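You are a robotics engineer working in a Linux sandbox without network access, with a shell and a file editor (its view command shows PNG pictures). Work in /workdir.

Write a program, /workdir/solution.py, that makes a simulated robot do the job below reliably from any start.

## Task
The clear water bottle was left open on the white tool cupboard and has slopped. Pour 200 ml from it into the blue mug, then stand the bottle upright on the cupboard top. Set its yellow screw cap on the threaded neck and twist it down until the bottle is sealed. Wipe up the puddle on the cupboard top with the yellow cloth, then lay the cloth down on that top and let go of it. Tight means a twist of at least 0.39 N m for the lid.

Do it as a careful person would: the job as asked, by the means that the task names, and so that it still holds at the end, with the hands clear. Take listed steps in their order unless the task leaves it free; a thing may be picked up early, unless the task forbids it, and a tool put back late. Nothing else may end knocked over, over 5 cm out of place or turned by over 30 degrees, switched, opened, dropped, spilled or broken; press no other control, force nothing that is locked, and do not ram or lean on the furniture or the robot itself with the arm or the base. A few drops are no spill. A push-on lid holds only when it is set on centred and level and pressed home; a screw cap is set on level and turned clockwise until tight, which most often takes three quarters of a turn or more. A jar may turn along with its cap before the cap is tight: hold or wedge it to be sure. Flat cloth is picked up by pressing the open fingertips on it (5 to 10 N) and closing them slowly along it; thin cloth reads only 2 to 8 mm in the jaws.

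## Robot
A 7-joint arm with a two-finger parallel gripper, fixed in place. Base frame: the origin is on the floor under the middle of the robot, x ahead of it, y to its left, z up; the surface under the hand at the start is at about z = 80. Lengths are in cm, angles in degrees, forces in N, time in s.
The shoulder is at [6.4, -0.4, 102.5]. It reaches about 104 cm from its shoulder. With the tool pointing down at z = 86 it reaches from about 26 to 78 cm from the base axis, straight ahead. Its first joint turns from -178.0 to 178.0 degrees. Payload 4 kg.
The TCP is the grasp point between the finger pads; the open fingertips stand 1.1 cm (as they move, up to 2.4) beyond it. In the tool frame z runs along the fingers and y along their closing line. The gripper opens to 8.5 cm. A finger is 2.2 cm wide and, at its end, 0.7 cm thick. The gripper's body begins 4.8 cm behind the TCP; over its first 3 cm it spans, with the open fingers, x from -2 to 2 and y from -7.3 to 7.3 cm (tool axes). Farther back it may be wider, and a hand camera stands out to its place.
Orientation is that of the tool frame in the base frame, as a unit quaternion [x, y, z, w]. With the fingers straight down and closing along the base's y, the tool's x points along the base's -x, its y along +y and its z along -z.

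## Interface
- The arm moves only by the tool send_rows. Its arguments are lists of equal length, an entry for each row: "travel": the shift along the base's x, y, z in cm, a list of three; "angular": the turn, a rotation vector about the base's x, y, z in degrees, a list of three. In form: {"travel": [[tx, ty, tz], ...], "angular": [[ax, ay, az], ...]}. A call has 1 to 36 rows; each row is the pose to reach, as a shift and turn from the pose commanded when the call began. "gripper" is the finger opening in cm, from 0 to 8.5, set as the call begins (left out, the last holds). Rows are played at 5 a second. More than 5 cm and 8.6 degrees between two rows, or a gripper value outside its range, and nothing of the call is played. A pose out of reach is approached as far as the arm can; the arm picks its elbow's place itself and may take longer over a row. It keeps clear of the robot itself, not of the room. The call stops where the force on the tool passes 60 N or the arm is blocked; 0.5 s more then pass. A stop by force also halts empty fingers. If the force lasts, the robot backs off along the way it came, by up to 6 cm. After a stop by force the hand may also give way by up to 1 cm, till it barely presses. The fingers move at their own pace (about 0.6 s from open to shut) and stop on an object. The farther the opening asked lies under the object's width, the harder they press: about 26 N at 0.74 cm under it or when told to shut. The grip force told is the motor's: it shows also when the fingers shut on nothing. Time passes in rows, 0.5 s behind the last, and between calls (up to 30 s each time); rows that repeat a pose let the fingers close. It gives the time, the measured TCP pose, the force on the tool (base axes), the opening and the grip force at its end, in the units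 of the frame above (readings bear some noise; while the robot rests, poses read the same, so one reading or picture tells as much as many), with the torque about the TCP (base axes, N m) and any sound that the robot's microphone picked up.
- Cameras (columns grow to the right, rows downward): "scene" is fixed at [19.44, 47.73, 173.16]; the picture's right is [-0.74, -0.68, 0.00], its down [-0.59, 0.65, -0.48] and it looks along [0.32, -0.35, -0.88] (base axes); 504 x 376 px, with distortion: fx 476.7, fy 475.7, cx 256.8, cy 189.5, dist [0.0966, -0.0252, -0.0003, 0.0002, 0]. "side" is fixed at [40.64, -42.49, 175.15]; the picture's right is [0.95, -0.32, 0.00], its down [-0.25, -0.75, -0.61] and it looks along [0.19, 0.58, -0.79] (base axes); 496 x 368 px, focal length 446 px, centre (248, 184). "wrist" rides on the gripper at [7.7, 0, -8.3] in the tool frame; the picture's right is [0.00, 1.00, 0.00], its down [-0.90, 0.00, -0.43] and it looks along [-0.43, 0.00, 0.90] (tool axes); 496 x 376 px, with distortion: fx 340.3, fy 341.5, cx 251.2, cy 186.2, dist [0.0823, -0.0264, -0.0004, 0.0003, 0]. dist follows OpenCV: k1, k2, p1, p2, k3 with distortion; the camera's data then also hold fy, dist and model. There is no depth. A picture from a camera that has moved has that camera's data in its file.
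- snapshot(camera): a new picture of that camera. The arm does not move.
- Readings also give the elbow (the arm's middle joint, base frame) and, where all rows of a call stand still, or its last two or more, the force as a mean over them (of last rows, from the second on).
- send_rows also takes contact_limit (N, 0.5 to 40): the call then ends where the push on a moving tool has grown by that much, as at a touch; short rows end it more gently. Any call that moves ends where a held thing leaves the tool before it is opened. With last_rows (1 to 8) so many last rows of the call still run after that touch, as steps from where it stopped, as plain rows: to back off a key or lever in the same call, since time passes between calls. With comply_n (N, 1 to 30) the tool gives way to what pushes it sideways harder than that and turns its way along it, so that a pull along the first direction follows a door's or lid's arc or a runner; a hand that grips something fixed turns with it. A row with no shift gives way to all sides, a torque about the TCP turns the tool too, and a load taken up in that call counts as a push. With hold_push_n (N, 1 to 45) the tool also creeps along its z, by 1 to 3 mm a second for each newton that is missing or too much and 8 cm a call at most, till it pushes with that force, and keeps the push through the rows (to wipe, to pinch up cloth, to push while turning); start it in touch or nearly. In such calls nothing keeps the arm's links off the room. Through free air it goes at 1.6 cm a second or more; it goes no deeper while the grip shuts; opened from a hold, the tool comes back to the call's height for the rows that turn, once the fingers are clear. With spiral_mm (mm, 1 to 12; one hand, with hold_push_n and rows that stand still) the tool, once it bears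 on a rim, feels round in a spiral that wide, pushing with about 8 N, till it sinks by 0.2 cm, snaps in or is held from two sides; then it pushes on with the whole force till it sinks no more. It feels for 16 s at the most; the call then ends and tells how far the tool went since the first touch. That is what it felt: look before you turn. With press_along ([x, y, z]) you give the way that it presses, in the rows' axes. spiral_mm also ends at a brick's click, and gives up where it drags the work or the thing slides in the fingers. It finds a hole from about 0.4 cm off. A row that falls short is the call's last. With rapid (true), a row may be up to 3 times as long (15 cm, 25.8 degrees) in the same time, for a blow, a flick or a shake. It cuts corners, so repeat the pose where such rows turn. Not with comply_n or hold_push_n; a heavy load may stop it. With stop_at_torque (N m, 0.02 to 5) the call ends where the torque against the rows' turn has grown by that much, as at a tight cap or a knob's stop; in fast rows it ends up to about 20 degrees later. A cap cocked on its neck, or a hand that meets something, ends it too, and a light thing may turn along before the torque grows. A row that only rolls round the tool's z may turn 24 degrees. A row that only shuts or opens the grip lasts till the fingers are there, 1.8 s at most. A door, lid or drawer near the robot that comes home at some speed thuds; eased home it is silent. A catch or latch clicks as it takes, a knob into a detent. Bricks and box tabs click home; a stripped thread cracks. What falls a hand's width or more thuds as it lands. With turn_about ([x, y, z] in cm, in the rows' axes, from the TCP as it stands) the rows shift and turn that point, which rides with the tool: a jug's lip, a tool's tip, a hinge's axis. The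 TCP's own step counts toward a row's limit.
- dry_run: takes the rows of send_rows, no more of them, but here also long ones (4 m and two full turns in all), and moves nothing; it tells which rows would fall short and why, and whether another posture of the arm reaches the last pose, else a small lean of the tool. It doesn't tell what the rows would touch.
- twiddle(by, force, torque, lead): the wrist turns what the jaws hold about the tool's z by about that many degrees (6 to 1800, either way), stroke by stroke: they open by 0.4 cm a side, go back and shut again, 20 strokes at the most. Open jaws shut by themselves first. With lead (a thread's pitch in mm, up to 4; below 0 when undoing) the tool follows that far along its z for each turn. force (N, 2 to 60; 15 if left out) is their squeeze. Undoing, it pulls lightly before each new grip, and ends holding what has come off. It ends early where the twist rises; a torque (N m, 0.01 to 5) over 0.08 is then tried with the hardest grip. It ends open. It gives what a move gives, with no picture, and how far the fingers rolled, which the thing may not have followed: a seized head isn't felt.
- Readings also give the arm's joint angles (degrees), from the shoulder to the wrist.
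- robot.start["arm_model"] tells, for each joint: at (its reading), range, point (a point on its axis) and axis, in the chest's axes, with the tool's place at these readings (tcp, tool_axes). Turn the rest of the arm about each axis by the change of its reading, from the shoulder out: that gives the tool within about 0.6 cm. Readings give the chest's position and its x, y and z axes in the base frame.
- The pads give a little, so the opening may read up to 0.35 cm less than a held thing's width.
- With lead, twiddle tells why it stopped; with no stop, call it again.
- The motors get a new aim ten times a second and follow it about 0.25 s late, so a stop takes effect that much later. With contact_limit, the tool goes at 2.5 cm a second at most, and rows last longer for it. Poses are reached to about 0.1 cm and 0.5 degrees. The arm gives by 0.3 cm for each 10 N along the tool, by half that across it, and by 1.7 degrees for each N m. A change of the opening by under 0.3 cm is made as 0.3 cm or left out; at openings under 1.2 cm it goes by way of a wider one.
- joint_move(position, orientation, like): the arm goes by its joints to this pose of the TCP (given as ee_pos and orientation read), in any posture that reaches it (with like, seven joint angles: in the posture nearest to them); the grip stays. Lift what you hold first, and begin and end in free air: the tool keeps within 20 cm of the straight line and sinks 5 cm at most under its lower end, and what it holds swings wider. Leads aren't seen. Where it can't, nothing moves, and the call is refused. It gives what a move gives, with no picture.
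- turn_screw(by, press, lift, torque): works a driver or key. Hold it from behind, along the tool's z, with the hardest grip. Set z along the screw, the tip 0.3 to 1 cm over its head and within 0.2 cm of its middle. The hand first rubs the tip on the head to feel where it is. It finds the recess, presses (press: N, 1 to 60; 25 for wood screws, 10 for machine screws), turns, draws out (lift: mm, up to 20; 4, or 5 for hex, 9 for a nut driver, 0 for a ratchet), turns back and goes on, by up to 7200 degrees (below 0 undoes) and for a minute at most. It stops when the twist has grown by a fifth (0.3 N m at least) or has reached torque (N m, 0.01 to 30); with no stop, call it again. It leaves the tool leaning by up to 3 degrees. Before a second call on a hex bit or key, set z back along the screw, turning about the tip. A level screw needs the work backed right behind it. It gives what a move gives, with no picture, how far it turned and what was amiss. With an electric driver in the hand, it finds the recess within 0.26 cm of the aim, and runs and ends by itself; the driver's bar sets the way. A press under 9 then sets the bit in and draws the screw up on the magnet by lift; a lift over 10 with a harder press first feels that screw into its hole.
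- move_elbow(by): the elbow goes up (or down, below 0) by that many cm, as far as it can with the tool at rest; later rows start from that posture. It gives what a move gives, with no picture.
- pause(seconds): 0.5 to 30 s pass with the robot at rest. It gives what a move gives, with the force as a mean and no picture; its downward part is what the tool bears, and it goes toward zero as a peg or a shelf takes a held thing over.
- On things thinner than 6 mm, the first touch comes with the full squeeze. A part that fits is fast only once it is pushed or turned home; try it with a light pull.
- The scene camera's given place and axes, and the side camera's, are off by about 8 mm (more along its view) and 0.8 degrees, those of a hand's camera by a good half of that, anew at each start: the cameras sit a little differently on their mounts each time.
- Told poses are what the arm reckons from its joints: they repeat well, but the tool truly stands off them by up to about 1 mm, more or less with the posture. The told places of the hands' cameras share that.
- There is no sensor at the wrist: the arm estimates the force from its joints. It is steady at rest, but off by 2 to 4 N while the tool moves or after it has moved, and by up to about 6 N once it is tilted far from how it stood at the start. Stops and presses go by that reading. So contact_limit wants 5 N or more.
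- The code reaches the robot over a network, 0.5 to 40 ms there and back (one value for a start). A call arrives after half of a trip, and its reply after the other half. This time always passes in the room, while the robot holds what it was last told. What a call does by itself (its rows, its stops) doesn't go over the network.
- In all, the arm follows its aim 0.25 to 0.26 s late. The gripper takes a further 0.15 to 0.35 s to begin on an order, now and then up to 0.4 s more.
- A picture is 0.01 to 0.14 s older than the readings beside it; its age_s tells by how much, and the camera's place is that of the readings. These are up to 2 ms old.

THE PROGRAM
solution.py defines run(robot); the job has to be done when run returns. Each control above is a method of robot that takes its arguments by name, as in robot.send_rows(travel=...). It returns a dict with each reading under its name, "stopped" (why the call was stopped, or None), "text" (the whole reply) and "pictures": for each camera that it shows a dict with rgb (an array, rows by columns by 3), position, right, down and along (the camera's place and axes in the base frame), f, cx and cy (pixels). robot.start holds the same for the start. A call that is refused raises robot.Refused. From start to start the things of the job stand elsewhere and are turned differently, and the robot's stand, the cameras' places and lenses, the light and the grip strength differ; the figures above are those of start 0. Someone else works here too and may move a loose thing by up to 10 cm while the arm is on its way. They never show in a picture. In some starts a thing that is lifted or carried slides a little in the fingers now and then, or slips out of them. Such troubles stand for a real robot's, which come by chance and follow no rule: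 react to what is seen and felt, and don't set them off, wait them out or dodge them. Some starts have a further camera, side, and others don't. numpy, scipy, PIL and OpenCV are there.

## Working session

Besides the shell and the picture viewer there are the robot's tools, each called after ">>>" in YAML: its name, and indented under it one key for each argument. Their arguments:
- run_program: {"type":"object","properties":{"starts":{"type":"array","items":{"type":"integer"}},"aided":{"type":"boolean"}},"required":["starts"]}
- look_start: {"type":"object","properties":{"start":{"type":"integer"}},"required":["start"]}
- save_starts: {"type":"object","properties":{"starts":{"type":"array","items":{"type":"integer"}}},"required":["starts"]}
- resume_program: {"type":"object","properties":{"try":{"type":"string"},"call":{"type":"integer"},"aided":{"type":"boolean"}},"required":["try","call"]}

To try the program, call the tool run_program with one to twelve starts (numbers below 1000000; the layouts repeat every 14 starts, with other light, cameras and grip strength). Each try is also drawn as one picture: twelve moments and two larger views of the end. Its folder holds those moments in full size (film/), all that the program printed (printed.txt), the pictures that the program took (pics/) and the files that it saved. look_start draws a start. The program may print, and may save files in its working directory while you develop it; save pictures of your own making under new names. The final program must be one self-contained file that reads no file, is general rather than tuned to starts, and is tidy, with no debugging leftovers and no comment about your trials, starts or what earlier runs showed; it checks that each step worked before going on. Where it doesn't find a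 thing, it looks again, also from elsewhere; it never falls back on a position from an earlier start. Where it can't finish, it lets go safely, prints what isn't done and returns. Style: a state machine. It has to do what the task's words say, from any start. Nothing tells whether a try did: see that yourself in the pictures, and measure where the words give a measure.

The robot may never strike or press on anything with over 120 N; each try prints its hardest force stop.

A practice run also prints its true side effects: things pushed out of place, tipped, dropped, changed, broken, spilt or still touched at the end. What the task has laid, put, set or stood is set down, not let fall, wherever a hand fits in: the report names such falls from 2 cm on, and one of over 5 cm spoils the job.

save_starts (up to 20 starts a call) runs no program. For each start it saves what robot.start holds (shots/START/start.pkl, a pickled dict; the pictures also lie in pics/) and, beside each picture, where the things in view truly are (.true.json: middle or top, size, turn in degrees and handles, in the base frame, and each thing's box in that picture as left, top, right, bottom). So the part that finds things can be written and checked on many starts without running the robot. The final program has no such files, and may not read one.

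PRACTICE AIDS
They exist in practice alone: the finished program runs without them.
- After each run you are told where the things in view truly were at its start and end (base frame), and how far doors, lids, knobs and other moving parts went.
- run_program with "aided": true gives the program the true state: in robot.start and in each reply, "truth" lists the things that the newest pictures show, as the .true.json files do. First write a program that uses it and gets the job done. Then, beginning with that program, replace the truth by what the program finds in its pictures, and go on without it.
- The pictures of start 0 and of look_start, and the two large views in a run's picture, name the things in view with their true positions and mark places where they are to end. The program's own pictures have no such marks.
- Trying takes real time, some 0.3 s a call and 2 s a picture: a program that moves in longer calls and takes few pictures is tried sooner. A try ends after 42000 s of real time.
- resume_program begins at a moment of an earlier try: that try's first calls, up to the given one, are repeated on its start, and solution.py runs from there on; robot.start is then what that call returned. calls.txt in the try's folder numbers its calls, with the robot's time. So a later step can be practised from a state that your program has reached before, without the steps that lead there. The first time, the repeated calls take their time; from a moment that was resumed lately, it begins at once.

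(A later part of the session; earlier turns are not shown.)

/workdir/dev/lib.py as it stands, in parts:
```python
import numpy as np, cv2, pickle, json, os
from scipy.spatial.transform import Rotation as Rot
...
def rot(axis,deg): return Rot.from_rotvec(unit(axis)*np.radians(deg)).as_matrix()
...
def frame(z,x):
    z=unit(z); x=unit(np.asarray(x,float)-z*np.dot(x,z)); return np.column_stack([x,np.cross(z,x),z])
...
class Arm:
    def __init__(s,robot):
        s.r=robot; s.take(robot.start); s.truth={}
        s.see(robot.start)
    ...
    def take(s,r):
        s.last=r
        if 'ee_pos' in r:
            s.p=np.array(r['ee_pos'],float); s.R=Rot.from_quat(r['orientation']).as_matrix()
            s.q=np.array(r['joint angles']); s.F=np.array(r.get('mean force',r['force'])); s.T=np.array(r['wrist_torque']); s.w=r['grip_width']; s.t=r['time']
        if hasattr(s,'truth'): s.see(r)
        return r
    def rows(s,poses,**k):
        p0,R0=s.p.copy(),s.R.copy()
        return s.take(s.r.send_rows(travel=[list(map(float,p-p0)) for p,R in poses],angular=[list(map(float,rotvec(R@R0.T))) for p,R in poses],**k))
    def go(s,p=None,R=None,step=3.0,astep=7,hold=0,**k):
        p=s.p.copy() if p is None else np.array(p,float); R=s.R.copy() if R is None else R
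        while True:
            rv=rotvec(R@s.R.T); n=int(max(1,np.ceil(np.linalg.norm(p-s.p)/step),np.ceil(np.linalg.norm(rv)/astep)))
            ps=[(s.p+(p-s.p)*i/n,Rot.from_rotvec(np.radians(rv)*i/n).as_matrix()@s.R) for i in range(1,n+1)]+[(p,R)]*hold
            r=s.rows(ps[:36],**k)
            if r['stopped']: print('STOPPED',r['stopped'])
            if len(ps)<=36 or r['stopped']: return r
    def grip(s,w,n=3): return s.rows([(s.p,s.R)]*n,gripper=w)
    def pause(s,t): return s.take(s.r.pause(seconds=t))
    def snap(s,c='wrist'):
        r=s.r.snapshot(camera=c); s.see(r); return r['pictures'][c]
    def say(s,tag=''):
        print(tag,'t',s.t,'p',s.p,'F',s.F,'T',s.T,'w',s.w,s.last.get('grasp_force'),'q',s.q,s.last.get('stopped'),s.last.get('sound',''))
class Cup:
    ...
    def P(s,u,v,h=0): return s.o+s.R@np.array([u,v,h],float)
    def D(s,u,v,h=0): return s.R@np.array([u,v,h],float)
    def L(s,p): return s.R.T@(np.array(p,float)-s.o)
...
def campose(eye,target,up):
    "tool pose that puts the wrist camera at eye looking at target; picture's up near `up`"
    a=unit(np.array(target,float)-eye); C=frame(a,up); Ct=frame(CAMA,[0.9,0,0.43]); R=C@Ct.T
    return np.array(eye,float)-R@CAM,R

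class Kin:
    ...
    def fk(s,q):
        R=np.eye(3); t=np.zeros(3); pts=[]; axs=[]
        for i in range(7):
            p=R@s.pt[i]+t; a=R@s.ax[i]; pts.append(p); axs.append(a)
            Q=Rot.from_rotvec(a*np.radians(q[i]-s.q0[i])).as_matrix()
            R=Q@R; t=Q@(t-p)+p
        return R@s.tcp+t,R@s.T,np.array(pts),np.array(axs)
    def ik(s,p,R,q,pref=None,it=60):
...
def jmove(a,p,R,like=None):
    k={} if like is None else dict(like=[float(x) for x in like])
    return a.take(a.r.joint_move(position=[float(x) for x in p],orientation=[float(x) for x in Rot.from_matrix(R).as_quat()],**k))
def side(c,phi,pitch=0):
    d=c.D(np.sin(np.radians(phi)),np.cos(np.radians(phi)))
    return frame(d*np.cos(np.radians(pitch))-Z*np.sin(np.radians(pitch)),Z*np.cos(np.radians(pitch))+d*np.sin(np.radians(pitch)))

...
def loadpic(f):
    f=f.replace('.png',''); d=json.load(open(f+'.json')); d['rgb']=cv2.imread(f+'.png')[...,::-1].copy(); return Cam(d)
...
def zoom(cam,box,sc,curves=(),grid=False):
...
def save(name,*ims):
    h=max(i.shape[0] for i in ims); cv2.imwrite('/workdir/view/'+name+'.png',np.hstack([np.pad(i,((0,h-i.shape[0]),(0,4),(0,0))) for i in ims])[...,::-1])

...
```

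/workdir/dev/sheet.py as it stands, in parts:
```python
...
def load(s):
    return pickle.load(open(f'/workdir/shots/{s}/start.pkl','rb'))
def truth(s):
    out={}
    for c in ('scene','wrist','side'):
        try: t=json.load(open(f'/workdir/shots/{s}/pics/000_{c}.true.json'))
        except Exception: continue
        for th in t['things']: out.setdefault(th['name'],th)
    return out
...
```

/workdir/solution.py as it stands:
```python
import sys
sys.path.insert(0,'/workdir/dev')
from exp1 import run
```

View /workdir/view/a.png

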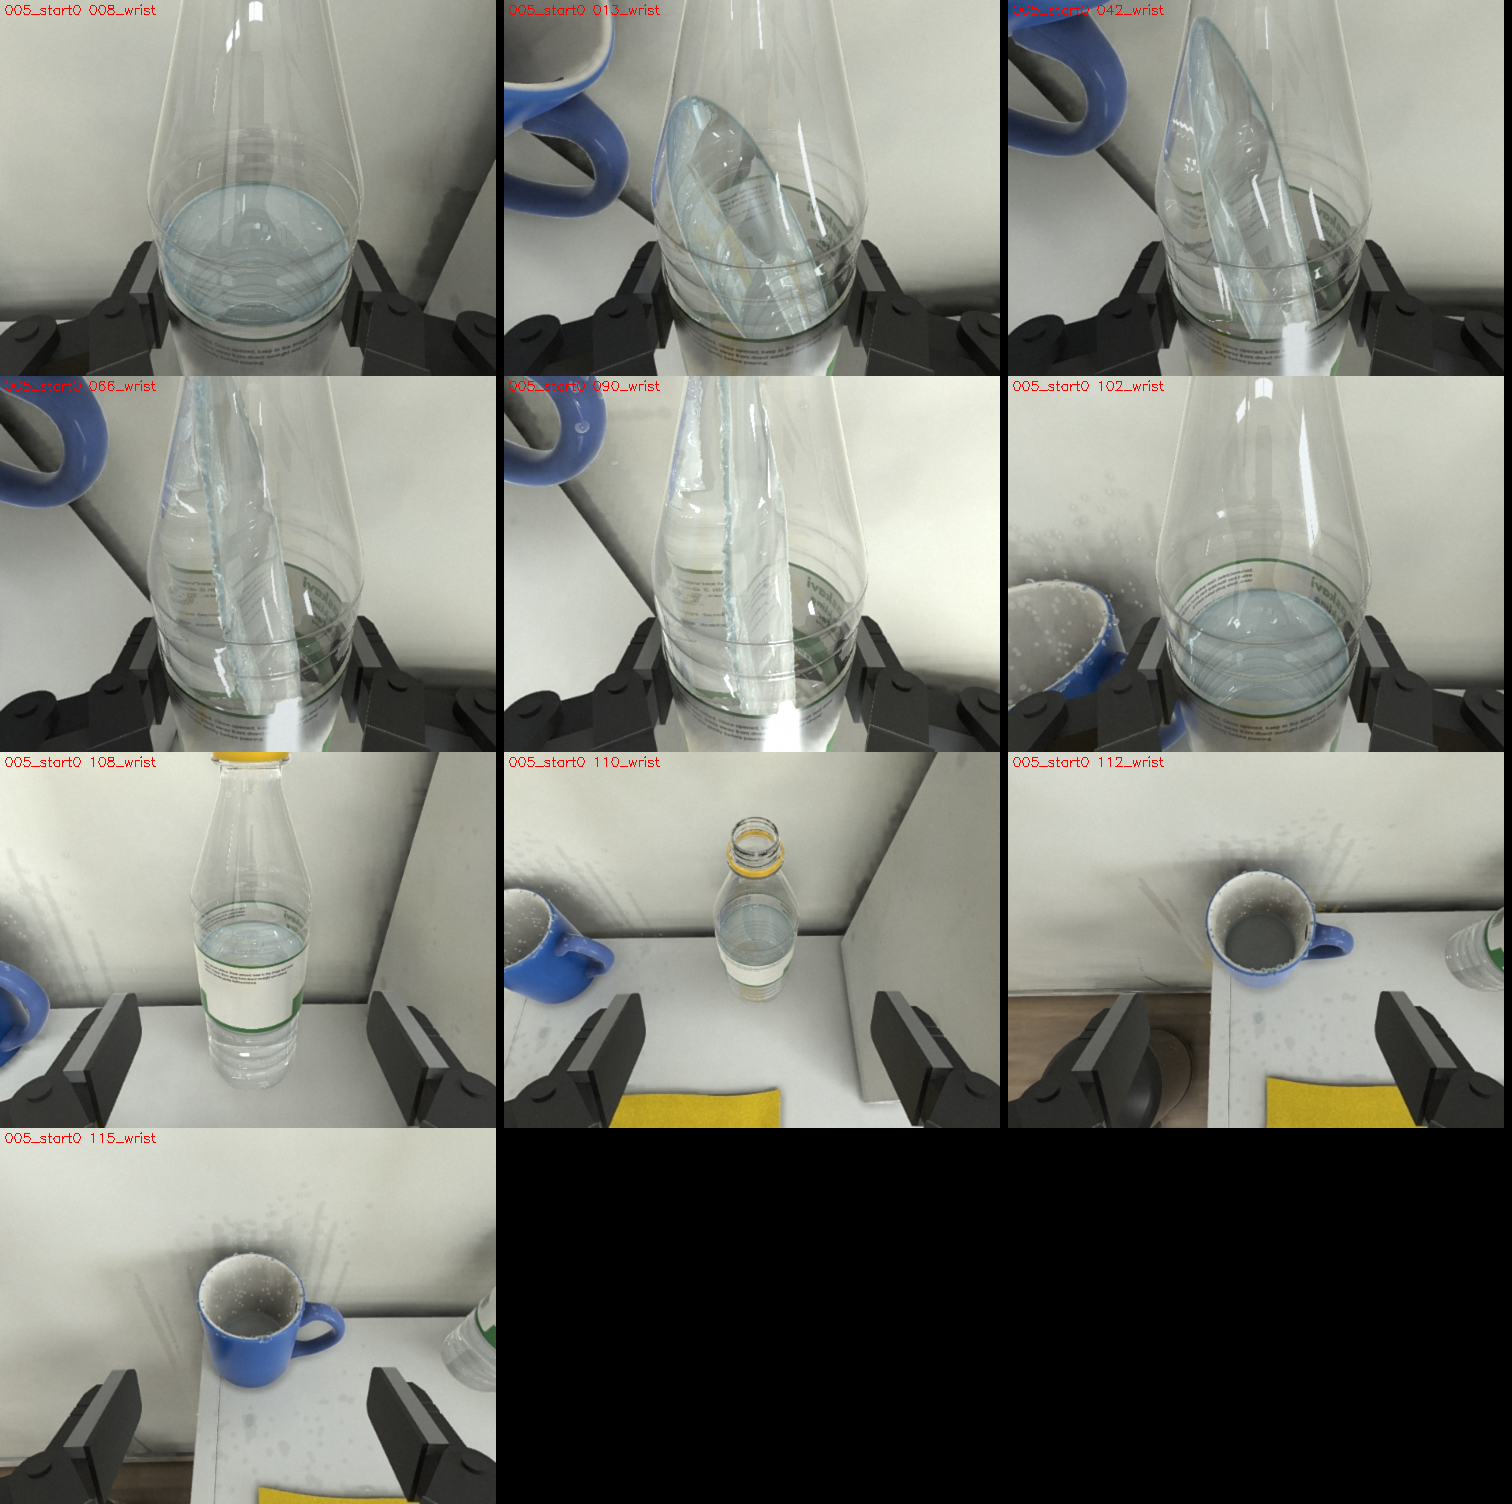

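View /workdir/view/b.png

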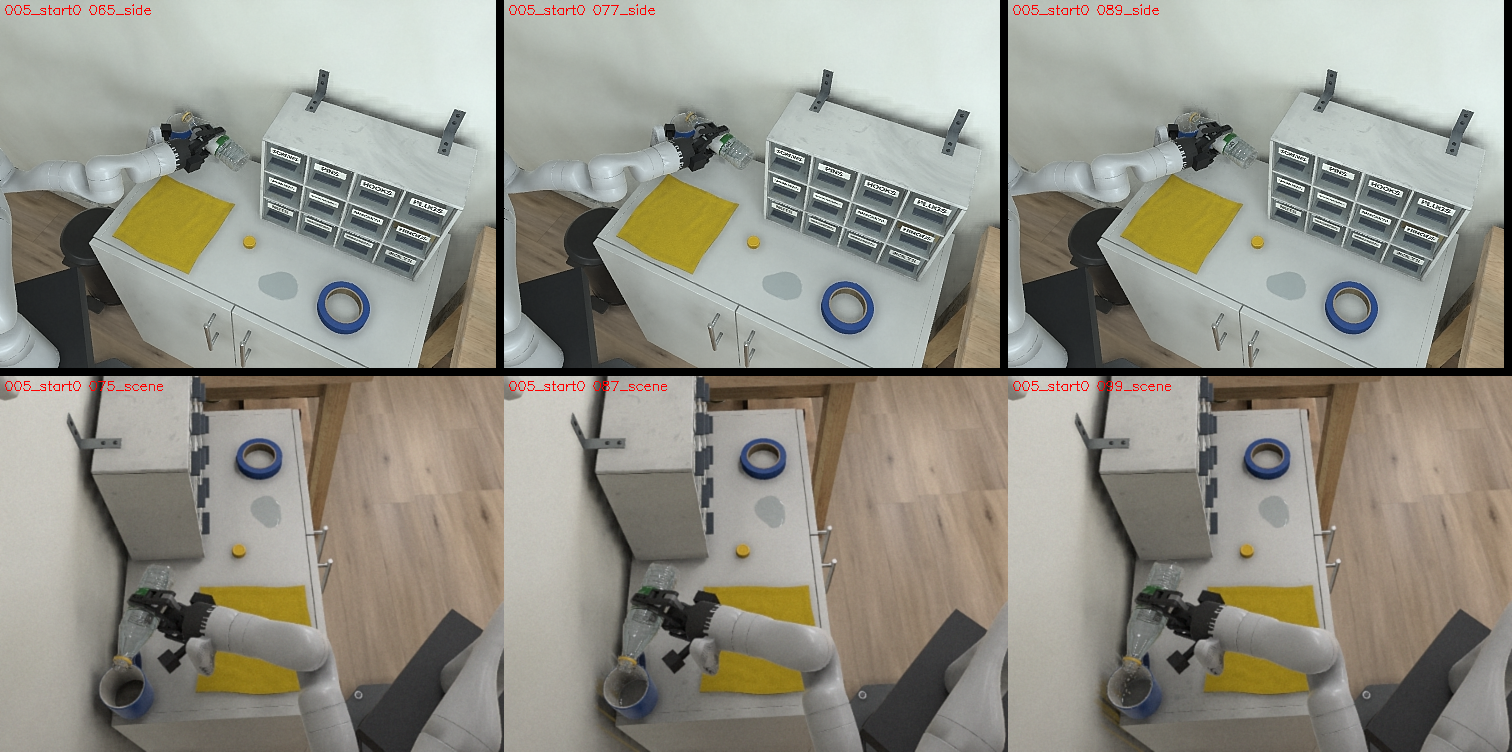

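```bash
cd /workdir/dev; cat > m1.py <<'E'
from lib import *
d='/workdir/runs/005_start0/pics/'
M=np.array([51.2,47.5,89.5])
ims=[zoom(loadpic(d+f),(85,255,175,360),5) for f in ('075_scene','087_scene','099_scene')]
save('a',*ims)
save('b',zoom(loadpic(d+'112_wrist'),(160,70,350,340),4),zoom(loadpic(d+'115_wrist'),(160,70,350,340),4))
E
python3 m1.py
```

```text
(no output)
```

View /workdir/view/a.png

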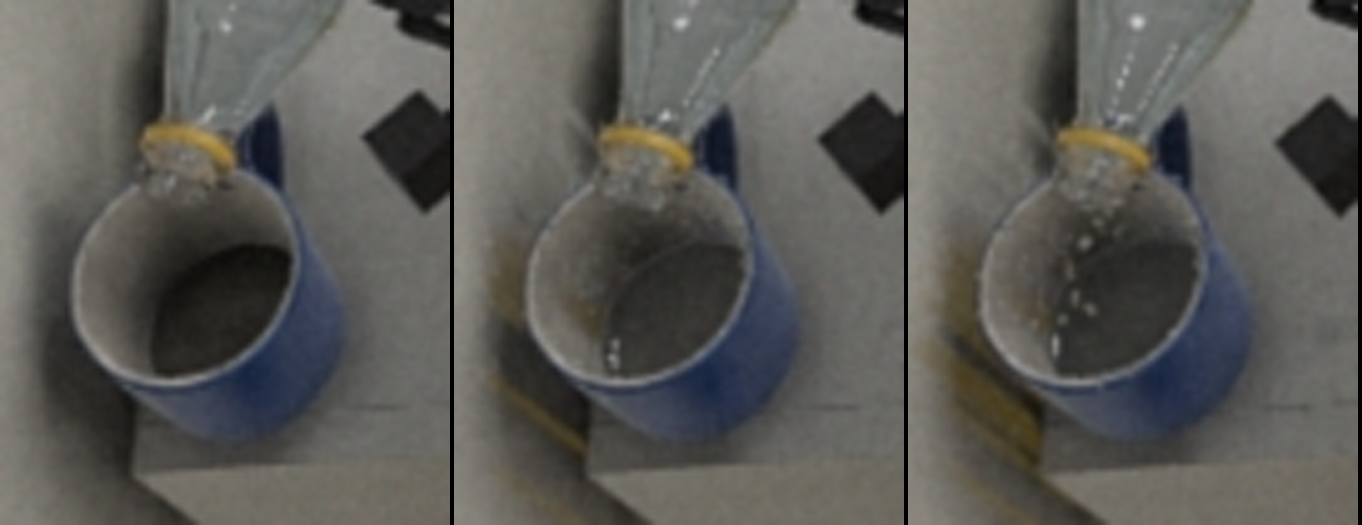

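View /workdir/view/b.png

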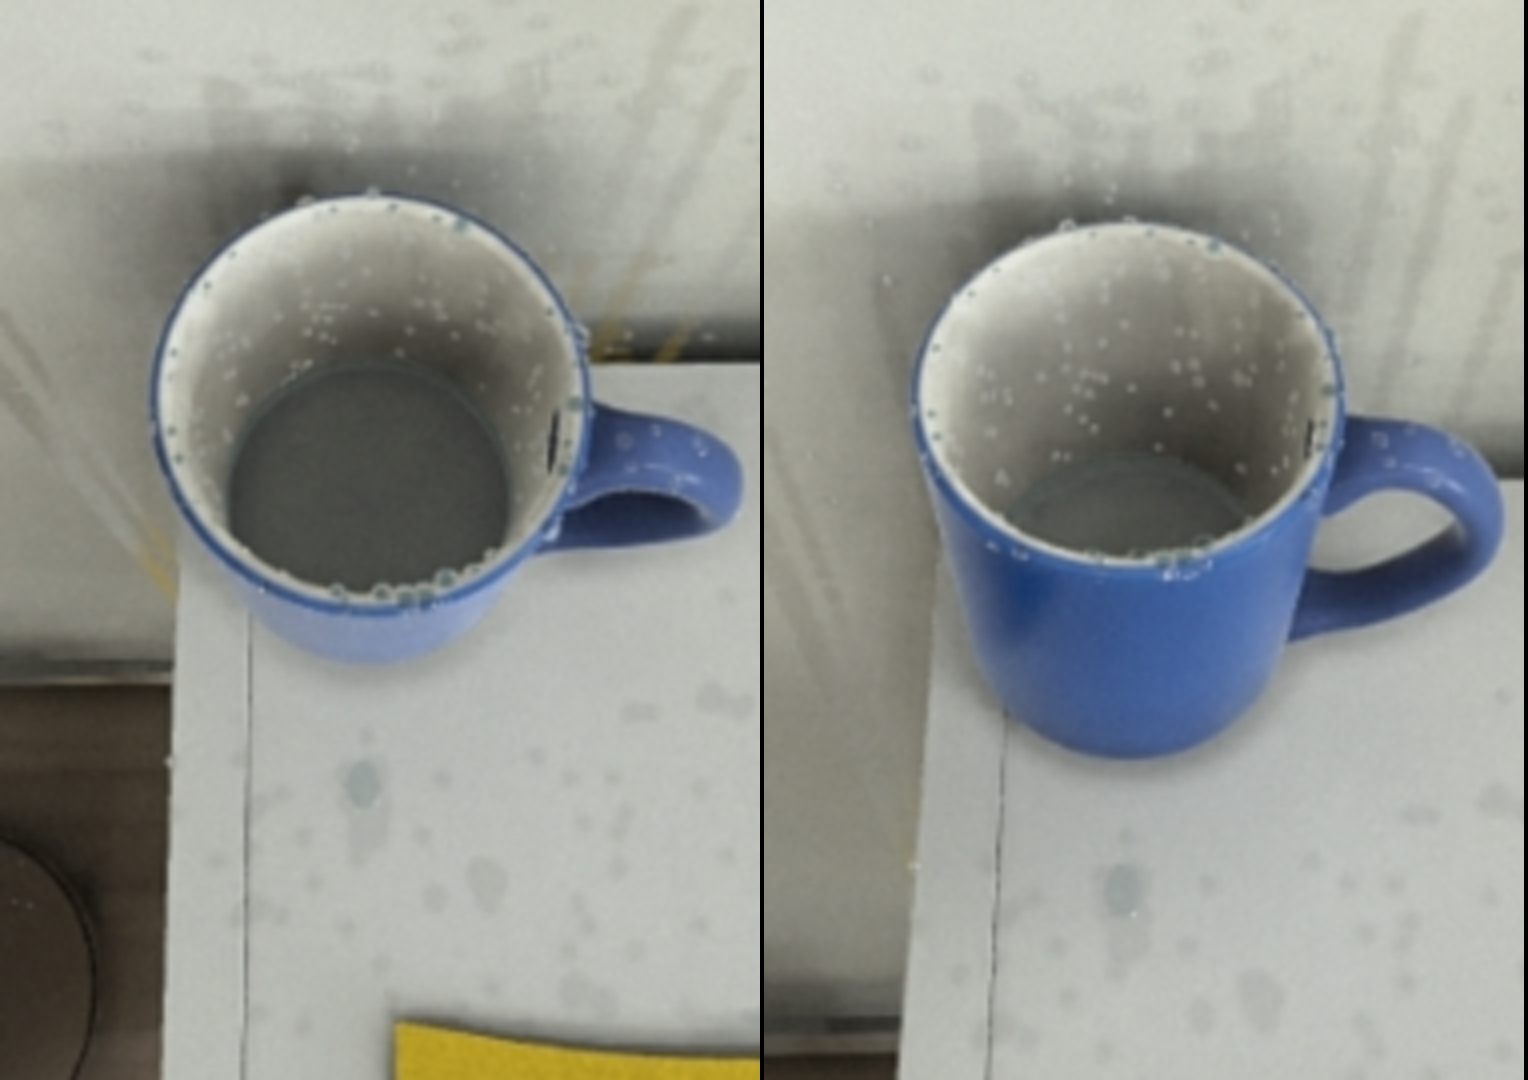

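```bash
cd /workdir/dev; cat > exp1.py <<'E'
from lib import *
B=np.array([65.1,31.9,90.6]); M=np.array([51.16,47.52,80]); c=Cup({'top':[64.8,11,80],'yaw':-45}); b=c.L(B); m=c.L(M)
from sheet import load
k=Kin(load(0))
R0=side(c,0,10); hg=9.5; p=B.copy(); p[2]=80+hg
e=c.D(-np.cos(np.radians(15)),np.sin(np.radians(15))); n=np.cross(Z,e)
def pose(th,off=0.0,dz=0):
    Q=rot(n,th)
    lip=M*[1,1,0]-e*np.interp(th,[0,60,75,90],[11,2.0,off,off])+Z*(dz+np.interp(th,[0,30,60,75,82,90],[103.3,101,95.5,92.8,91.8,91.0]))
    return lip-Q@(Z*(21.3-hg)+e*1.1),Q@R0
def jgo(a,p,R,seed):
    q,er=k.ik(p,R,seed,0); jmove(a,p,R,q); a.say('j')
def start(a):
    jgo(a,p-8*c.v+16*Z,R0,[30,40,0,120,0,-70,0])
    a.go(p-8*c.v+3*Z,R0); a.say('pre')
    a.go(p,step=1.5); a.say('at')
    a.grip(5.3,5); a.say('grip'); a.snap()
    a.go(p+2*Z,step=1); a.say('lift')
    a.go(*pose(0),step=1.5); a.say('0')
    a.rows([pose(t) for t in np.arange(2,71,2)]); a.say('70'); a.pause(2)
def finish(a):
    a.go(p+2*Z,R0,step=1.5); a.go(p-0.3*Z,step=.3,contact_limit=5); a.say('down'); a.grip(8.5,5)
    a.go(p-8*c.v+3*Z); a.snap(); a.go(p-8*c.v+16*Z)
    jgo(a,*campose(c.P(m[0],m[1]-7,36),c.P(m[0],m[1],5),c.v),[40,20,0,100,0,30,0]); a.snap()
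    a.go(*campose(c.P(m[0]+3,m[1]-12,34),c.P(m[0]+3,m[1]-5,0),c.v)); a.snap()
def run(robot):
    a=Arm(robot); start(a)
    a.rows([pose(t,1.0) for t in (74,78,82,85,88,89)]); a.say('89')
    for i in range(6): a.pause(0.5); print('   ',a.t,a.F,a.T); a.snap('scene') if i<2 else 0
    a.rows([pose(t,1.0) for t in (85,80,75,70)]); a.say('70')
    a.rows([pose(t) for t in np.arange(66,-1,-3)]); a.say('up')
    finish(a)
E
```

```text
(no output)
```

>>> run_program:
  starts: [0]

```text
start 0: the program ran to its end; ended at 57 s after 30 calls; force stops 0; side effects: none; picture: runs/006_start0/film.png
truly, at the start (base frame, cm): water bottle middle [65.1, 31.9, 90.6], turned 70.0 degrees; mug middle [52.3, 46.0, 84.7], turned -53.0 degrees; tool cupboard top top [64.8, 11.0, 80.0], turned -45.0 degrees; microfibre cloth middle [42.5, 23.0, 80.3], its own corners [[58.9, 22.7, 80.5], [43.4, 38.9, 80.3], [27.0, 23.4, 80.4], [42.4, 7.2, 80.3]], 100% lying open
truly, at the end (base frame, cm): water bottle middle [65.3, 32.0, 90.6], turned 69.0 degrees; mug middle [52.3, 46.0, 84.7], turned -53.0 degrees; tool cupboard top top [64.8, 11.0, 80.0], turned -45.0 degrees; microfibre cloth middle [42.5, 23.0, 80.3], its own corners [[58.9, 22.7, 80.5], [43.4, 38.9, 80.3], [27.0, 23.4, 80.4], [42.4, 7.2, 80.3]], 100% lying open; top left parts cabinet drawer middle [72.5, 18.2, 103.4], slid to 0.0 (shut 0.0, open 12.5); middle left parts cabinet drawer middle [72.5, 18.2, 93.7], slid to 0.0 (shut 0.0, open 12.5); lid middle [58.7, 10.6, 80.6], turned 135.0 degrees; bottom left parts cabinet drawer middle [72.5, 18.2, 84.0], slid to 0.0 (shut 0.0, open 12.5); top second parts cabinet drawer middle [79.4, 11.3, 103.4], slid to 0.0 (shut 0.0, open 12.5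); middle second parts cabinet drawer middle [79.4, 11.3, 93.7], slid to 0.0 (shut 0.0, open 12.5)
truly, parts that move: top left parts cabinet drawer slides from 0 (shut) to 125 (open) mm: 0 at the start, 0 to 0 on the way, 0 at the end; middle left parts cabinet drawer slides from 0 (shut) to 125 (open) mm: 0 at the start, 0 to 0 on the way, 0 at the end; top second parts cabinet drawer slides from 0 (shut) to 125 (open) mm: 0 at the start, 0 to 0 on the way, 0 at the end; bottom left parts cabinet drawer slides from 0 (shut) to 125 (open) mm: 0 at the start, 0 to 0 on the way, 0 at the end; middle second parts cabinet drawer slides from 0 (shut) to 125 (open) mm: 0 at the start, 0 to 0 on the way, 0 at the end; bottom second parts cabinet drawer slides from 0 (shut) to 125 (open) mm: 0 at the start, 0 to 0 on the way, 0 at the end; top third parts cabinet drawer slides from 0 (shut) to 125 (open) mm: 0 at the start, 0 to 0 on the way, 0 at the end; middle third parts cabinet drawer slides from 0 (shut) to 125 (open) mm: 0 at the start, 0 to 0 on the way, 0 at the end
j t 8.4 p [ 59.48  26.23 105.5 ] F [ 2.2  0.8 -1.6] T [ 0.35 -0.13  0.24] w 8.52 0.1 q [  7.   27.9  -1.7 128.6  41.6 -61.2 -14.8] None 
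pre t 10.0 p [59.4  26.28 92.48] F [ 3.1  1.7 -1.5] T [0.26 0.02 0.32] w 8.52 0.0 q [  7.7  50.6  -0.7 130.   36.6 -80.3   0.6] None 
at t 11.7 p [65.1  31.97 89.47] F [ 2.4  0.  -1.8] T [ 0.31 -0.23  0.37] w 8.52 0.0 q [ 13.   56.3  -3.3 116.4  30.7 -72.4  -1.7] None 
grip t 13.7 p [65.06 31.82 89.58] F [ 1.91  2.12 -1.11] T [ 0.38 -0.32  0.04] w 5.81 14.0 q [ 12.8  56.2  -3.3 116.6  30.8 -72.6  -1.6] None 
lift t 14.7 p [65.12 31.9  91.36] F [ 3.7  0.2 -5.3] T [ 0.38 -0.19  0.38] w 5.81 14.1 q [ 12.6  53.3  -3.6 117.   31.  -70.2  -2.8] None 
0 t 16.7 p [57.25 37.08 91.61] F [ 2.3  1.3 -2.6] T [0.18 0.15 0.13] w 5.81 14.2 q [ 22.1  52.3  -6.7 127.1  18.3 -77.4   5. ] None 
70 t 24.2 p [57.25 36.99 90.68] F [ 2.1 -0.7 -4.3] T [0.23 0.   0.36] w 5.81 14.2 q [ 57.   47.8  17.3 126.5 -16.3 -61.8  61.2] None 
89 t 28.5 p [57.59 36.43 92.01] F [ 1.4  1.  -4.5] T [ 0.25 -0.13  0.02] w 5.81 14.2 q [ 66.4  49.5  25.3 125.5 -25.3 -59.5  77.3] None 
    29.5 [ 1.31  1.08 -4.69] [ 0.27 -0.19 -0.01]
    30.6 [ 1.33  1.1  -4.38] [ 0.28 -0.18 -0.01]
    31.7 [ 1.31  1.1  -4.17] [ 0.25 -0.18  0.  ]
    32.8 [ 1.31  1.11 -4.05] [ 0.29 -0.19  0.01]
    33.8 [ 1.33  1.1  -3.97] [ 0.28 -0.18  0.  ]
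    34.8 [ 1.34  1.08 -3.91] [ 0.25 -0.17  0.  ]
70 t 36.2 p [57.45 36.46 90.71] F [ 1.7  1.6 -4.3] T [ 0.35 -0.07  0.05] w 5.81 14.0 q [ 56.5  47.8  17.6 127.  -15.5 -62.4  60.6] None 
up t 41.3 p [57.27 37.01 91.5 ] F [ 4.6 -0.6 -3.8] T [ 0.53 -0.14  0.59] w 5.81 13.7 q [ 22.   52.7  -7.  127.2  17.7 -78.    5.4] None 
STOPPED stopped in row 8: the force on the tool changed by as much as was asked; the commanded pose now lies on the row's line, as far along as the tool got
down t 45.6 p [65.11 31.9  89.59] F [ 2.3  1.3 -0.8] T [0.23 0.02 0.24] w 5.81 13.7 q [ 13.1  56.1  -2.9 116.5  30.8 -72.5  -1.6] stopped in row 8: the force on the tool changed by as much as was asked; the commanded pose now lies on the row's line, as far along as the tool got 
j t 55.3 p [ 45.55  41.95 104.66] F [ 1.6  2.9 -0.7] T [ 0.01  0.11 -0.11] w 8.52 0.1 q [ 44.7  14.5  -3.  102.5   4.7  24.8  -5.8] None
```

```bash
cd /workdir/dev; ls ../runs/006_start0/pics/*.png; cat ../runs/006_start0/calls.txt | tr '\n' ';'; cat > m1.py <<'E'
from lib import *
import glob,sys
d=glob.glob('/workdir/runs/%s*/pics/'%sys.argv[1])[0]
w=sorted(glob.glob(d+'*wrist.png')); s=sorted(glob.glob(d+'*scene.png'))[1:]
top=np.hstack([zoom(loadpic(f),(85,255,175,360),5) for f in s[:2]]+[zoom(loadpic(w[-3]),(150,0,350,350),1.5)])
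bot=np.hstack([zoom(loadpic(w[-2]),(160,70,340,270),3.5),zoom(loadpic(w[-1]),(60,0,420,350),2)])
W=max(top.shape[1],bot.shape[1])
save('a',np.vstack([np.pad(i,((0,0),(0,W-i.shape[1]),(0,0))) for i in (top,bot)]))
E
python3 m1.py 006
```

```text
../runs/006_start0/pics/000_scene.png
../runs/006_start0/pics/000_side.png
../runs/006_start0/pics/000_wrist.png
../runs/006_start0/pics/007_wrist.png
../runs/006_start0/pics/016_scene.png
../runs/006_start0/pics/018_scene.png
../runs/006_start0/pics/032_wrist.png
../runs/006_start0/pics/036_wrist.png
../runs/006_start0/pics/038_wrist.png
1 8.4 s joint_move;2 10.0 s send_rows;3 11.7 s send_rows;4 13.7 s send_rows;5 13.7 s snapshot;6 14.7 s send_rows;7 16.7 s send_rows;8 24.2 s send_rows;9 26.8 s pause;10 28.5 s send_rows;11 29.5 s pause;12 29.6 s snapshot;13 30.6 s pause;14 30.7 s snapshot;15 31.7 s pause;16 32.8 s pause;17 33.8 s pause;18 34.8 s pause;19 36.2 s send_rows;20 41.3 s send_rows;21 43.2 s send_rows;22 45.6 s send_rows;23 47.5 s send_rows;24 48.7 s send_rows;25 48.7 s snapshot;26 50.3 s send_rows;27 55.3 s joint_move;28 55.3 s snapshot;29 56.5 s send_rows;30 56.5 s snapshot;
```

View /workdir/view/a.png

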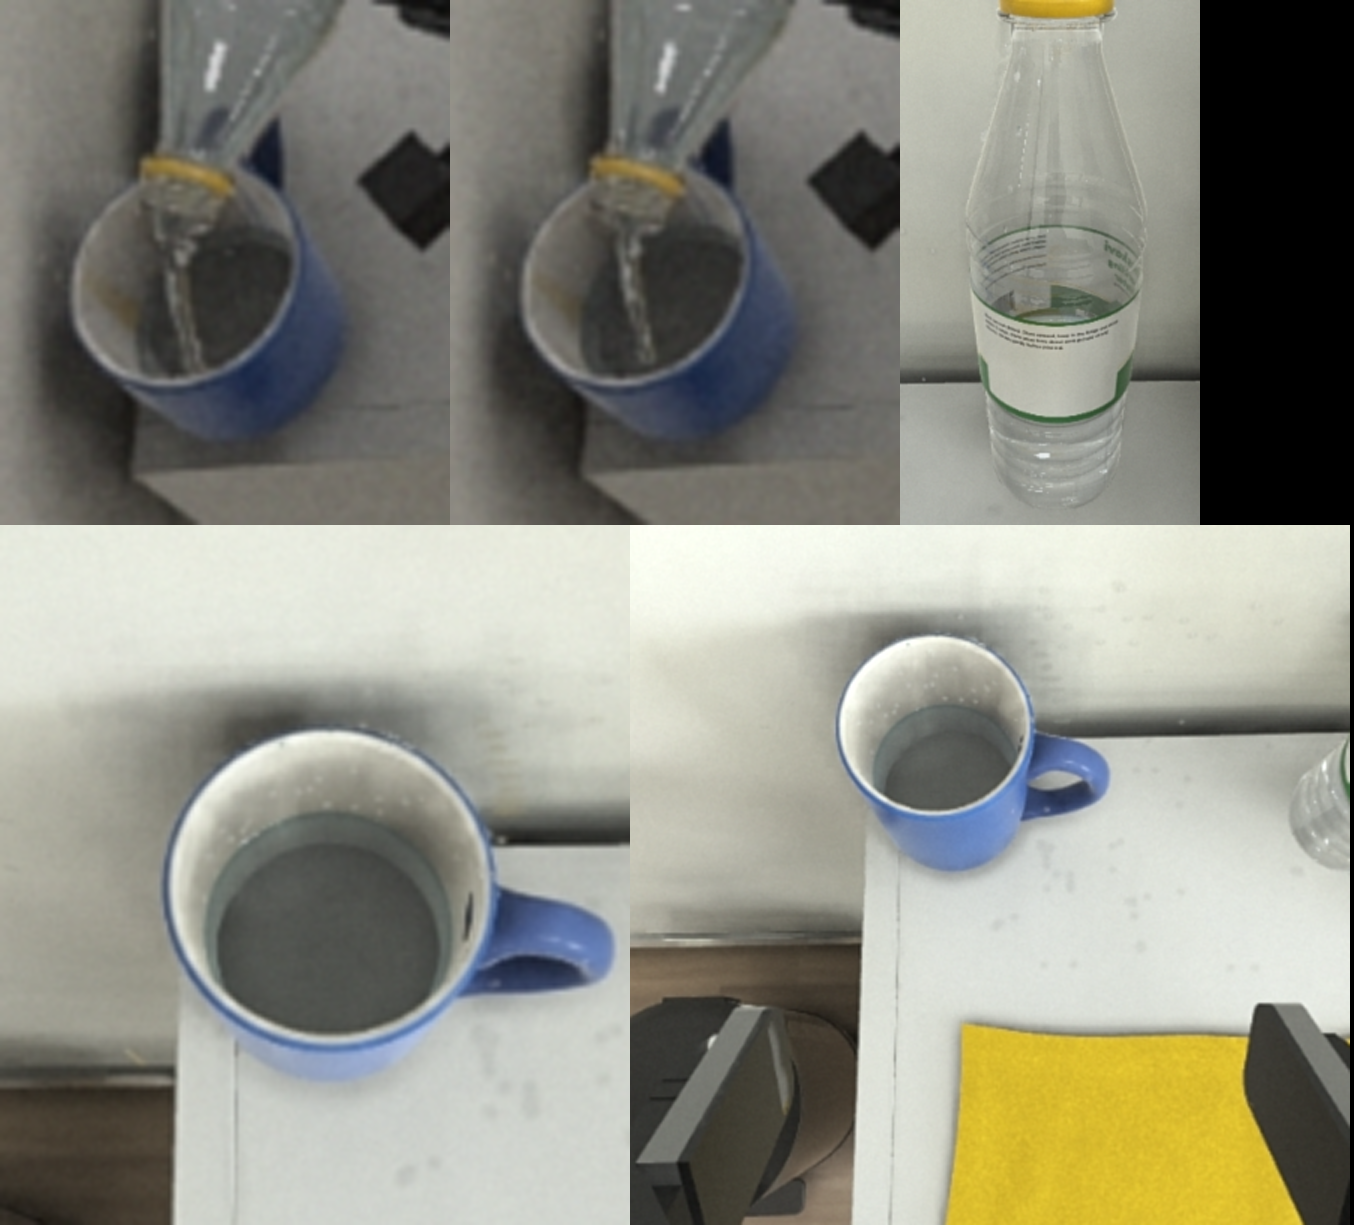

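```bash
cd /workdir/dev; cat > exp2.py <<'E'
from exp1 import *
L=np.array([58.7,10.6,80])
def down(yaw): # camera side of the tool points along yaw (deg from +v towards +u)
    return frame(-Z,c.D(np.sin(np.radians(yaw)),np.cos(np.radians(yaw))))
def tr(a,*names):
    for nm in names:
        t=a.truth.get(nm); print('    ',nm,t and {k:t[k] for k in t if k not in('name','size')})
def run(robot):
    a=Arm(robot); S=c.P(-18,9,hg)
    a.go(S+2*Z,R0,step=1.5); a.go(S-0.3*Z,step=.3,contact_limit=5); a.say('down'); a.grip(8.5,5)
    a.go(S-5*c.v+3*Z); a.go(S-8*c.v+20*Z)
    R=down(-100)
    jgo(a,L+25*Z-6*c.v,R,[10,20,0,100,0,60,-90]); a.snap()
    a.go(L+6*Z,gripper=5.0); a.snap(); a.go(L+2.5*Z,step=1); a.say('at'); a.snap()
    a.grip(2.6,4); a.say('grip'); a.snap()
    a.go(L+6*Z,step=1); a.go(L+27*Z-2*c.v); a.snap(); tr(a,'lid','water bottle')
    b=np.array(a.truth['water bottle']['centre']); b[2]=80
    a.go(b+27*Z); a.snap(); a.go(b+24.3*Z,step=1); a.snap(); tr(a,'lid','water bottle'); a.say('over')
    a.go(b+22*Z,step=.15,contact_limit=6); a.say('touch'); a.snap(); tr(a,'lid','water bottle')
E
sed -i 's/exp1/exp2/' ../solution.py
```

```text
(no output)
```

>>> resume_program:
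  try: "006_start0"
  call: 20
  aided: true

```text
start 0: the program did not end by itself; ended at 26221 s after 23551 calls; force stops 0; side effects: water bottle/cap is still touched; picture: runs/007_start0/film.png
truly, at the start (base frame, cm): water bottle middle [65.1, 31.9, 90.6], turned 70.0 degrees; mug middle [52.3, 46.0, 84.7], turned -53.0 degrees; tool cupboard top top [64.8, 11.0, 80.0], turned -45.0 degrees; microfibre cloth middle [42.5, 23.0, 80.3], its own corners [[58.9, 22.7, 80.5], [43.4, 38.9, 80.3], [27.0, 23.4, 80.4], [42.4, 7.2, 80.3]], 100% lying open
truly, at the end (base frame, cm): water bottle middle [58.5, 30.2, 90.6], turned 69.0 degrees; mug middle [52.3, 46.0, 84.7], turned -53.0 degrees; tool cupboard top top [64.8, 11.0, 80.0], turned -45.0 degrees; microfibre cloth middle [42.5, 23.0, 80.3], its own corners [[58.9, 22.7, 80.5], [43.4, 38.9, 80.3], [27.0, 23.4, 80.4], [42.4, 7.2, 80.3]], 100% lying open; lid middle [54.8, 24.0, 98.1], turned 159.0 degrees; top left parts cabinet drawer middle [72.5, 18.2, 103.4], slid to 0.0 (shut 0.0, open 12.5); middle left parts cabinet drawer middle [72.5, 18.2, 93.7], slid to 0.0 (shut 0.0, open 12.5); bottom left parts cabinet drawer middle [72.5, 18.2, 84.0], slid to 0.0 (shut 0.0, open 12.5); top second parts cabinet drawer middle [79.4, 11.3, 103.4], slid to 0.0 (shut 0.0, open 12.5); middle second parts cabinet drawer middle [79.4, 11.3, 93.7], slid to 0.0 (shut 0.0, open 12.5); bottom second parts cabinet drawer middle [79.4, 11.3, 84.0], slid to 0.0 (shut 0.0, open 12.5); top third parts cabinet drawer middle [86.2, 4.4, 103.4], slid to 0.0 (shut 0.0, open 12.5); middle third parts cabinet drawer middle [86.2, 4.4, 93.7], slid to 0.0 (shut 0.0, open 12.5); angle bracket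 middle [86.3, 4.5, 93.9], turned -135.0 degrees; bottom third parts cabinet drawer middle [86.2, 4.4, 84.0], slid to 0.0 (shut 0.0, open 12.5); masking tape middle [72.8, -12.0, 81.2], turned 135.0 degrees
truly, parts that move: top left parts cabinet drawer slides from 0 (shut) to 125 (open) mm: 0 at the start, 0 to 0 on the way, 0 at the end; middle left parts cabinet drawer slides from 0 (shut) to 125 (open) mm: 0 at the start, 0 to 0 on the way, 0 at the end; top second parts cabinet drawer slides from 0 (shut) to 125 (open) mm: 0 at the start, 0 to 0 on the way, 0 at the end; bottom left parts cabinet drawer slides from 0 (shut) to 125 (open) mm: 0 at the start, 0 to 0 on the way, 0 at the end; middle second parts cabinet drawer slides from 0 (shut) to 125 (open) mm: 0 at the start, 0 to 0 on the way, 0 at the end; bottom second parts cabinet drawer slides from 0 (shut) to 125 (open) mm: 0 at the start, 0 to 0 on the way, 0 at the end; top third parts cabinet drawer slides from 0 (shut) to 125 (open) mm: 0 at the start, 0 to 0 on the way, 0 at the end; middle third parts cabinet drawer slides from 0 (shut) to 125 (open) mm: 0 at the start, 0 to 0 on the way, 0 at the end
STOPPED stopped in row 8: the force on the tool changed by as much as was asked; the commanded pose now lies on the row's line, as far along as the tool got
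down t 45.1 p [58.45 30.13 89.58] F [4.2 1.5 1. ] T [0.03 0.27 0.42] w 5.81 13.9 q [ 13.4  55.8  -2.5 129.1  29.5 -83.4   4.5] stopped in row 8: the force on the tool changed by as much as was asked; the commanded pose now lies on the row's line, as far along as the tool got 
j t 59.5 p [ 54.48   6.4  104.98] F [ 1.  -2.6 -1.4] T [ 0.41  0.   -0.13] w 8.52 0.2 q [  46.4   56.9  106.2   75.1  -59.8  111.6 -175.4] None 
at t 62.9 p [58.68 10.58 82.43] F [ 0.6  0.5 -2.3] T [-0.06  0.11  0.06] w 5.04 0.0 q [  48.    82.5  101.9   86.2  -83.1  102.3 -175.1] None 
grip t 64.6 p [58.68 10.59 82.45] F [ 0.64  0.46 -2.25] T [-0.08  0.09  0.08] w 3.17 17.9 q [  48.1   82.5  101.9   86.2  -83.1  102.4 -175.1] None 
     lid {'centre': [57.8, 9.6, 95.5], 'yaw': 135.0, 'tilt': 0, 'foot_top_z': [94.9, 96.2]}
     water bottle {'centre': [58.5, 30.2, 90.6], 'yaw': 69.0, 'tilt': 0, 'foot_top_z': [80.0, 101.3]}
     lid {'centre': [57.7, 10.2, 95.7], 'yaw': 136.0, 'tilt': 0, 'foot_top_z': [95.1, 96.4]}
     water bottle {'centre': [58.5, 30.2, 90.6], 'yaw': 69.0, 'tilt': 0, 'foot_top_z': [80.0, 101.3]}
over t 69.1 p [57.65 10.19 97.55] F [ 2.1  0.3 -0.8] T [ 0.09  0.31 -0.12] w 3.17 18.2 q [  45.1   72.7  115.2   77.   -77.6  117.6 -175.6] None
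```

```bash
cd /workdir; ls runs; du -sh runs/*; cat runs/007_start0/printed.txt | head -20; sed -n '18,45p' runs/007_start0/calls.txt | tr '\n' ';'; tail -2 runs/007_start0/calls.txt; ls runs/007_start0/pics | head -30; cat solution.py
```

```text
002_start0
003_start0
004_start0
005_start0
006_start0
007_start0
4.4M	runs/002_start0
6.3M	runs/003_start0
7.3M	runs/004_start0
13M	runs/005_start0
5.9M	runs/006_start0
5.6M	runs/007_start0
STOPPED stopped in row 8: the force on the tool changed by as much as was asked; the commanded pose now lies on the row's line, as far along as the tool got
down t 45.1 p [58.45 30.13 89.58] F [4.2 1.5 1. ] T [0.03 0.27 0.42] w 5.81 13.9 q [ 13.4  55.8  -2.5 129.1  29.5 -83.4   4.5] stopped in row 8: the force on the tool changed by as much as was asked; the commanded pose now lies on the row's line, as far along as the tool got 
j t 59.5 p [ 54.48   6.4  104.98] F [ 1.  -2.6 -1.4] T [ 0.41  0.   -0.13] w 8.52 0.2 q [  46.4   56.9  106.2   75.1  -59.8  111.6 -175.4] None 
at t 62.9 p [58.68 10.58 82.43] F [ 0.6  0.5 -2.3] T [-0.06  0.11  0.06] w 5.04 0.0 q [  48.    82.5  101.9   86.2  -83.1  102.3 -175.1] None 
grip t 64.6 p [58.68 10.59 82.45] F [ 0.64  0.46 -2.25] T [-0.08  0.09  0.08] w 3.17 17.9 q [  48.1   82.5  101.9   86.2  -83.1  102.4 -175.1] None 
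     lid {'centre': [57.8, 9.6, 95.5], 'yaw': 135.0, 'tilt': 0, 'foot_top_z': [94.9, 96.2]}
     water bottle {'centre': [58.5, 30.2, 90.6], 'yaw': 69.0, 'tilt': 0, 'foot_top_z': [80.0, 101.3]}
     lid {'centre': [57.7, 10.2, 95.7], 'yaw': 136.0, 'tilt': 0, 'foot_top_z': [95.1, 96.4]}
     water bottle {'centre': [58.5, 30.2, 90.6], 'yaw': 69.0, 'tilt': 0, 'foot_top_z': [80.0, 101.3]}
over t 69.1 p [57.65 10.19 97.55] F [ 2.1  0.3 -0.8] T [ 0.09  0.31 -0.12] w 3.17 18.2 q [  45.1   72.7  115.2   77.   -77.6  117.6 -175.6] None 
18 34.8 s pause;19 36.2 s send_rows;20 41.3 s send_rows;21 42.8 s send_rows;22 45.1 s send_rows;23 47.0 s send_rows;24 48.0 s send_rows;25 49.7 s send_rows;26 59.5 s joint_move;27 59.5 s snapshot;28 61.5 s send_rows;29 61.5 s snapshot;30 62.9 s send_rows;31 62.9 s snapshot;32 64.6 s send_rows;33 64.7 s snapshot;34 66.0 s send_rows;35 67.6 s send_rows;36 67.6 s snapshot;37 68.3 s send_rows;38 68.4 s snapshot;39 69.1 s send_rows;40 69.2 s snapshot;41 70.7 s send_rows;42 72.2 s send_rows;43 73.8 s send_rows;44 75.3 s send_rows;45 76.8 s send_rows;23570 26220.2 s send_rows
23571 26221.1 s send_rows
036_wrist.json
036_wrist.png
038_wrist.json
038_wrist.png
040_wrist.json
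040_wrist.png
043_wrist.json
043_wrist.png
046_wrist.json
046_wrist.png
048_wrist.json
048_wrist.png
050_wrist.json
050_wrist.png
import sys
sys.path.insert(0,'/workdir/dev')
from exp2 import run
```

```bash
cd /workdir/dev; python3 - <<'E'
s=open('lib.py').read()
s=s.replace("""        s.r=robot; s.take(robot.start); s.truth={}""","""        s.n=0; s.t0=time.time(); s.r=robot; s.take(robot.start); s.truth={}""")
s=s.replace("""        s.last=r
""","""        s.last=r; s.n+=1
        if s.n>300 or time.time()-s.t0>1200: raise RuntimeError('experiment budget used up')
""")
s=s.replace("import numpy as np, cv2,","import time, numpy as np, cv2,")
s=s.replace("        while True:\n            rv=","        for attempt in range(3):\n            rv=")
s=s.replace("""            if len(ps)<=36 or r['stopped']: return r
""","""            if len(ps)<=36 or r['stopped']: break
        if not r['stopped'] and 'hold_push_n' not in k and np.linalg.norm(s.p-p)>2: s.say('SHORT'); raise RuntimeError('fell short')
        return r
""")
s+='''
def seeds(k,p,R):
    W=p-30.95*R[:,2]-k.pt[1]; q1=np.degrees(np.arctan2(W[1],W[0])); d=np.linalg.norm(W)
    q4=np.arccos(np.clip((d*d-42.08**2-31.43**2)/(2*42.08*31.43),-1,1))
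    q2=np.degrees(np.arccos(W[2]/d)-np.arctan2(31.43*np.sin(q4),42.08+31.43*np.cos(q4)))
    q=np.array([q1,q2,0,np.degrees(q4),0,0,0]); _,R0,_,ax=k.fk(q)
    A=frame(-ax[4],np.cross(ax[5],-ax[4])); e=Rot.from_matrix(A.T@R@R0.T@A).as_euler('ZYZ',degrees=True)
    s7=np.sign(np.dot(ax[6],-ax[4]))
    w=lambda x:(x+180)%360-180
    return [np.r_[q[:4],w(-e[0]),e[1],w(s7*e[2])],np.r_[q[:4],w(180-e[0]),-e[1],w(s7*e[2]+180)]]
def ikup(k,p,R):
    out=[k.ik(p,R,q,0,30) for q in seeds(k,p,R)]
    return min(out,key=lambda o:o[1]*100+abs(o[0][4])+abs(o[0][6])*0.5)
'''
open('lib.py','w').write(s)
s=open('exp1.py').read()
s=s.replace("q,er=k.ik(p,R,seed,0); jmove","q,er=ikup(k,p,R); assert er<0.1,(q,er); jmove").replace("def jgo(a,p,R,seed)","def jgo(a,p,R,seed=None)")
open('exp1.py','w').write(s)
E
python3 - <<'E'
import sys; sys.path.insert(0,'/workdir/dev')
from exp2 import *
for yaw in (-180,-135,-100,-60,0,60,120):
    R=down(yaw)
    print(yaw,[ (ikup(k,p,R)[0].round(),round(ikup(k,p,R)[1],2)) for p in (L+2.5*Z,c.P(-18,9,23),c.P(-18,9,28))])
print(seeds(k,p,R0),ikup(k,p,R0))
E
```

```text
-180 [(array([  11.,   44.,   -0.,   85.,    0.,   52., -146.]), np.float64(0.0)), (array([  30.,   44.,    0.,   45.,   -0.,   92., -165.]), np.float64(0.0)), (array([  30.,   45.,    0.,   33.,   -0.,  102., -165.]), np.float64(0.0))]
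-135 [(array([ 11.,  44.,  -0.,  85.,   0.,  52., 169.]), np.float64(0.0)), (array([ 30.,  44.,   0.,  45.,  -0.,  92., 150.]), np.float64(0.0)), (array([ 30.,  45.,   0.,  33.,  -0., 102., 150.]), np.float64(0.0))]
-100 [(array([ 11.,  44.,  -0.,  85.,   0.,  52., 134.]), np.float64(0.0)), (array([ 30.,  44.,   0.,  45.,  -0.,  92., 115.]), np.float64(0.0)), (array([ 30.,  45.,   0.,  33.,  -0., 102., 115.]), np.float64(0.0))]
-60 [(array([11., 44., -0., 85.,  0., 52., 94.]), np.float64(0.0)), (array([30., 44.,  0., 45., -0., 92., 75.]), np.float64(0.0)), (array([ 30.,  45.,   0.,  33.,  -0., 102.,  75.]), np.float64(0.0))]
0 [(array([11., 44., -0., 85.,  0., 52., 34.]), np.float64(0.0)), (array([30., 44.,  0., 45., -0., 92., 15.]), np.float64(0.0)), (array([ 30.,  45.,   0.,  33.,  -0., 102.,  15.]), np.float64(0.0))]
60 [(array([ 11.,  44.,  -0.,  85.,   0.,  52., -26.]), np.float64(0.0)), (array([ 30.,  44.,   0.,  45.,  -0.,  92., -45.]), np.float64(0.0)), (array([ 30.,  45.,   0.,  33.,  -0., 102., -45.]), np.float64(0.0))]
120 [(array([ 11.,  44.,  -0.,  85.,   0.,  52., -86.]), np.float64(0.0)), (array([  30.,   44.,    0.,   45.,   -0.,   92., -105.]), np.float64(0.0)), (array([  30.,   45.,    0.,   33.,   -0.,  102., -105.]), np.float64(0.0))]
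[array([  16.1 ,   55.91,    0.  ,  117.14, -150.31,   73.93,  176.5 ]), array([ 16.1 ,  55.91,   0.  , 117.14,  29.69, -73.93,  -3.5 ])] (array([ 15.27,  55.97,   0.06, 116.58,  30.65, -73.57,  -3.89]), np.float64(2.318831371803998e-06))
```

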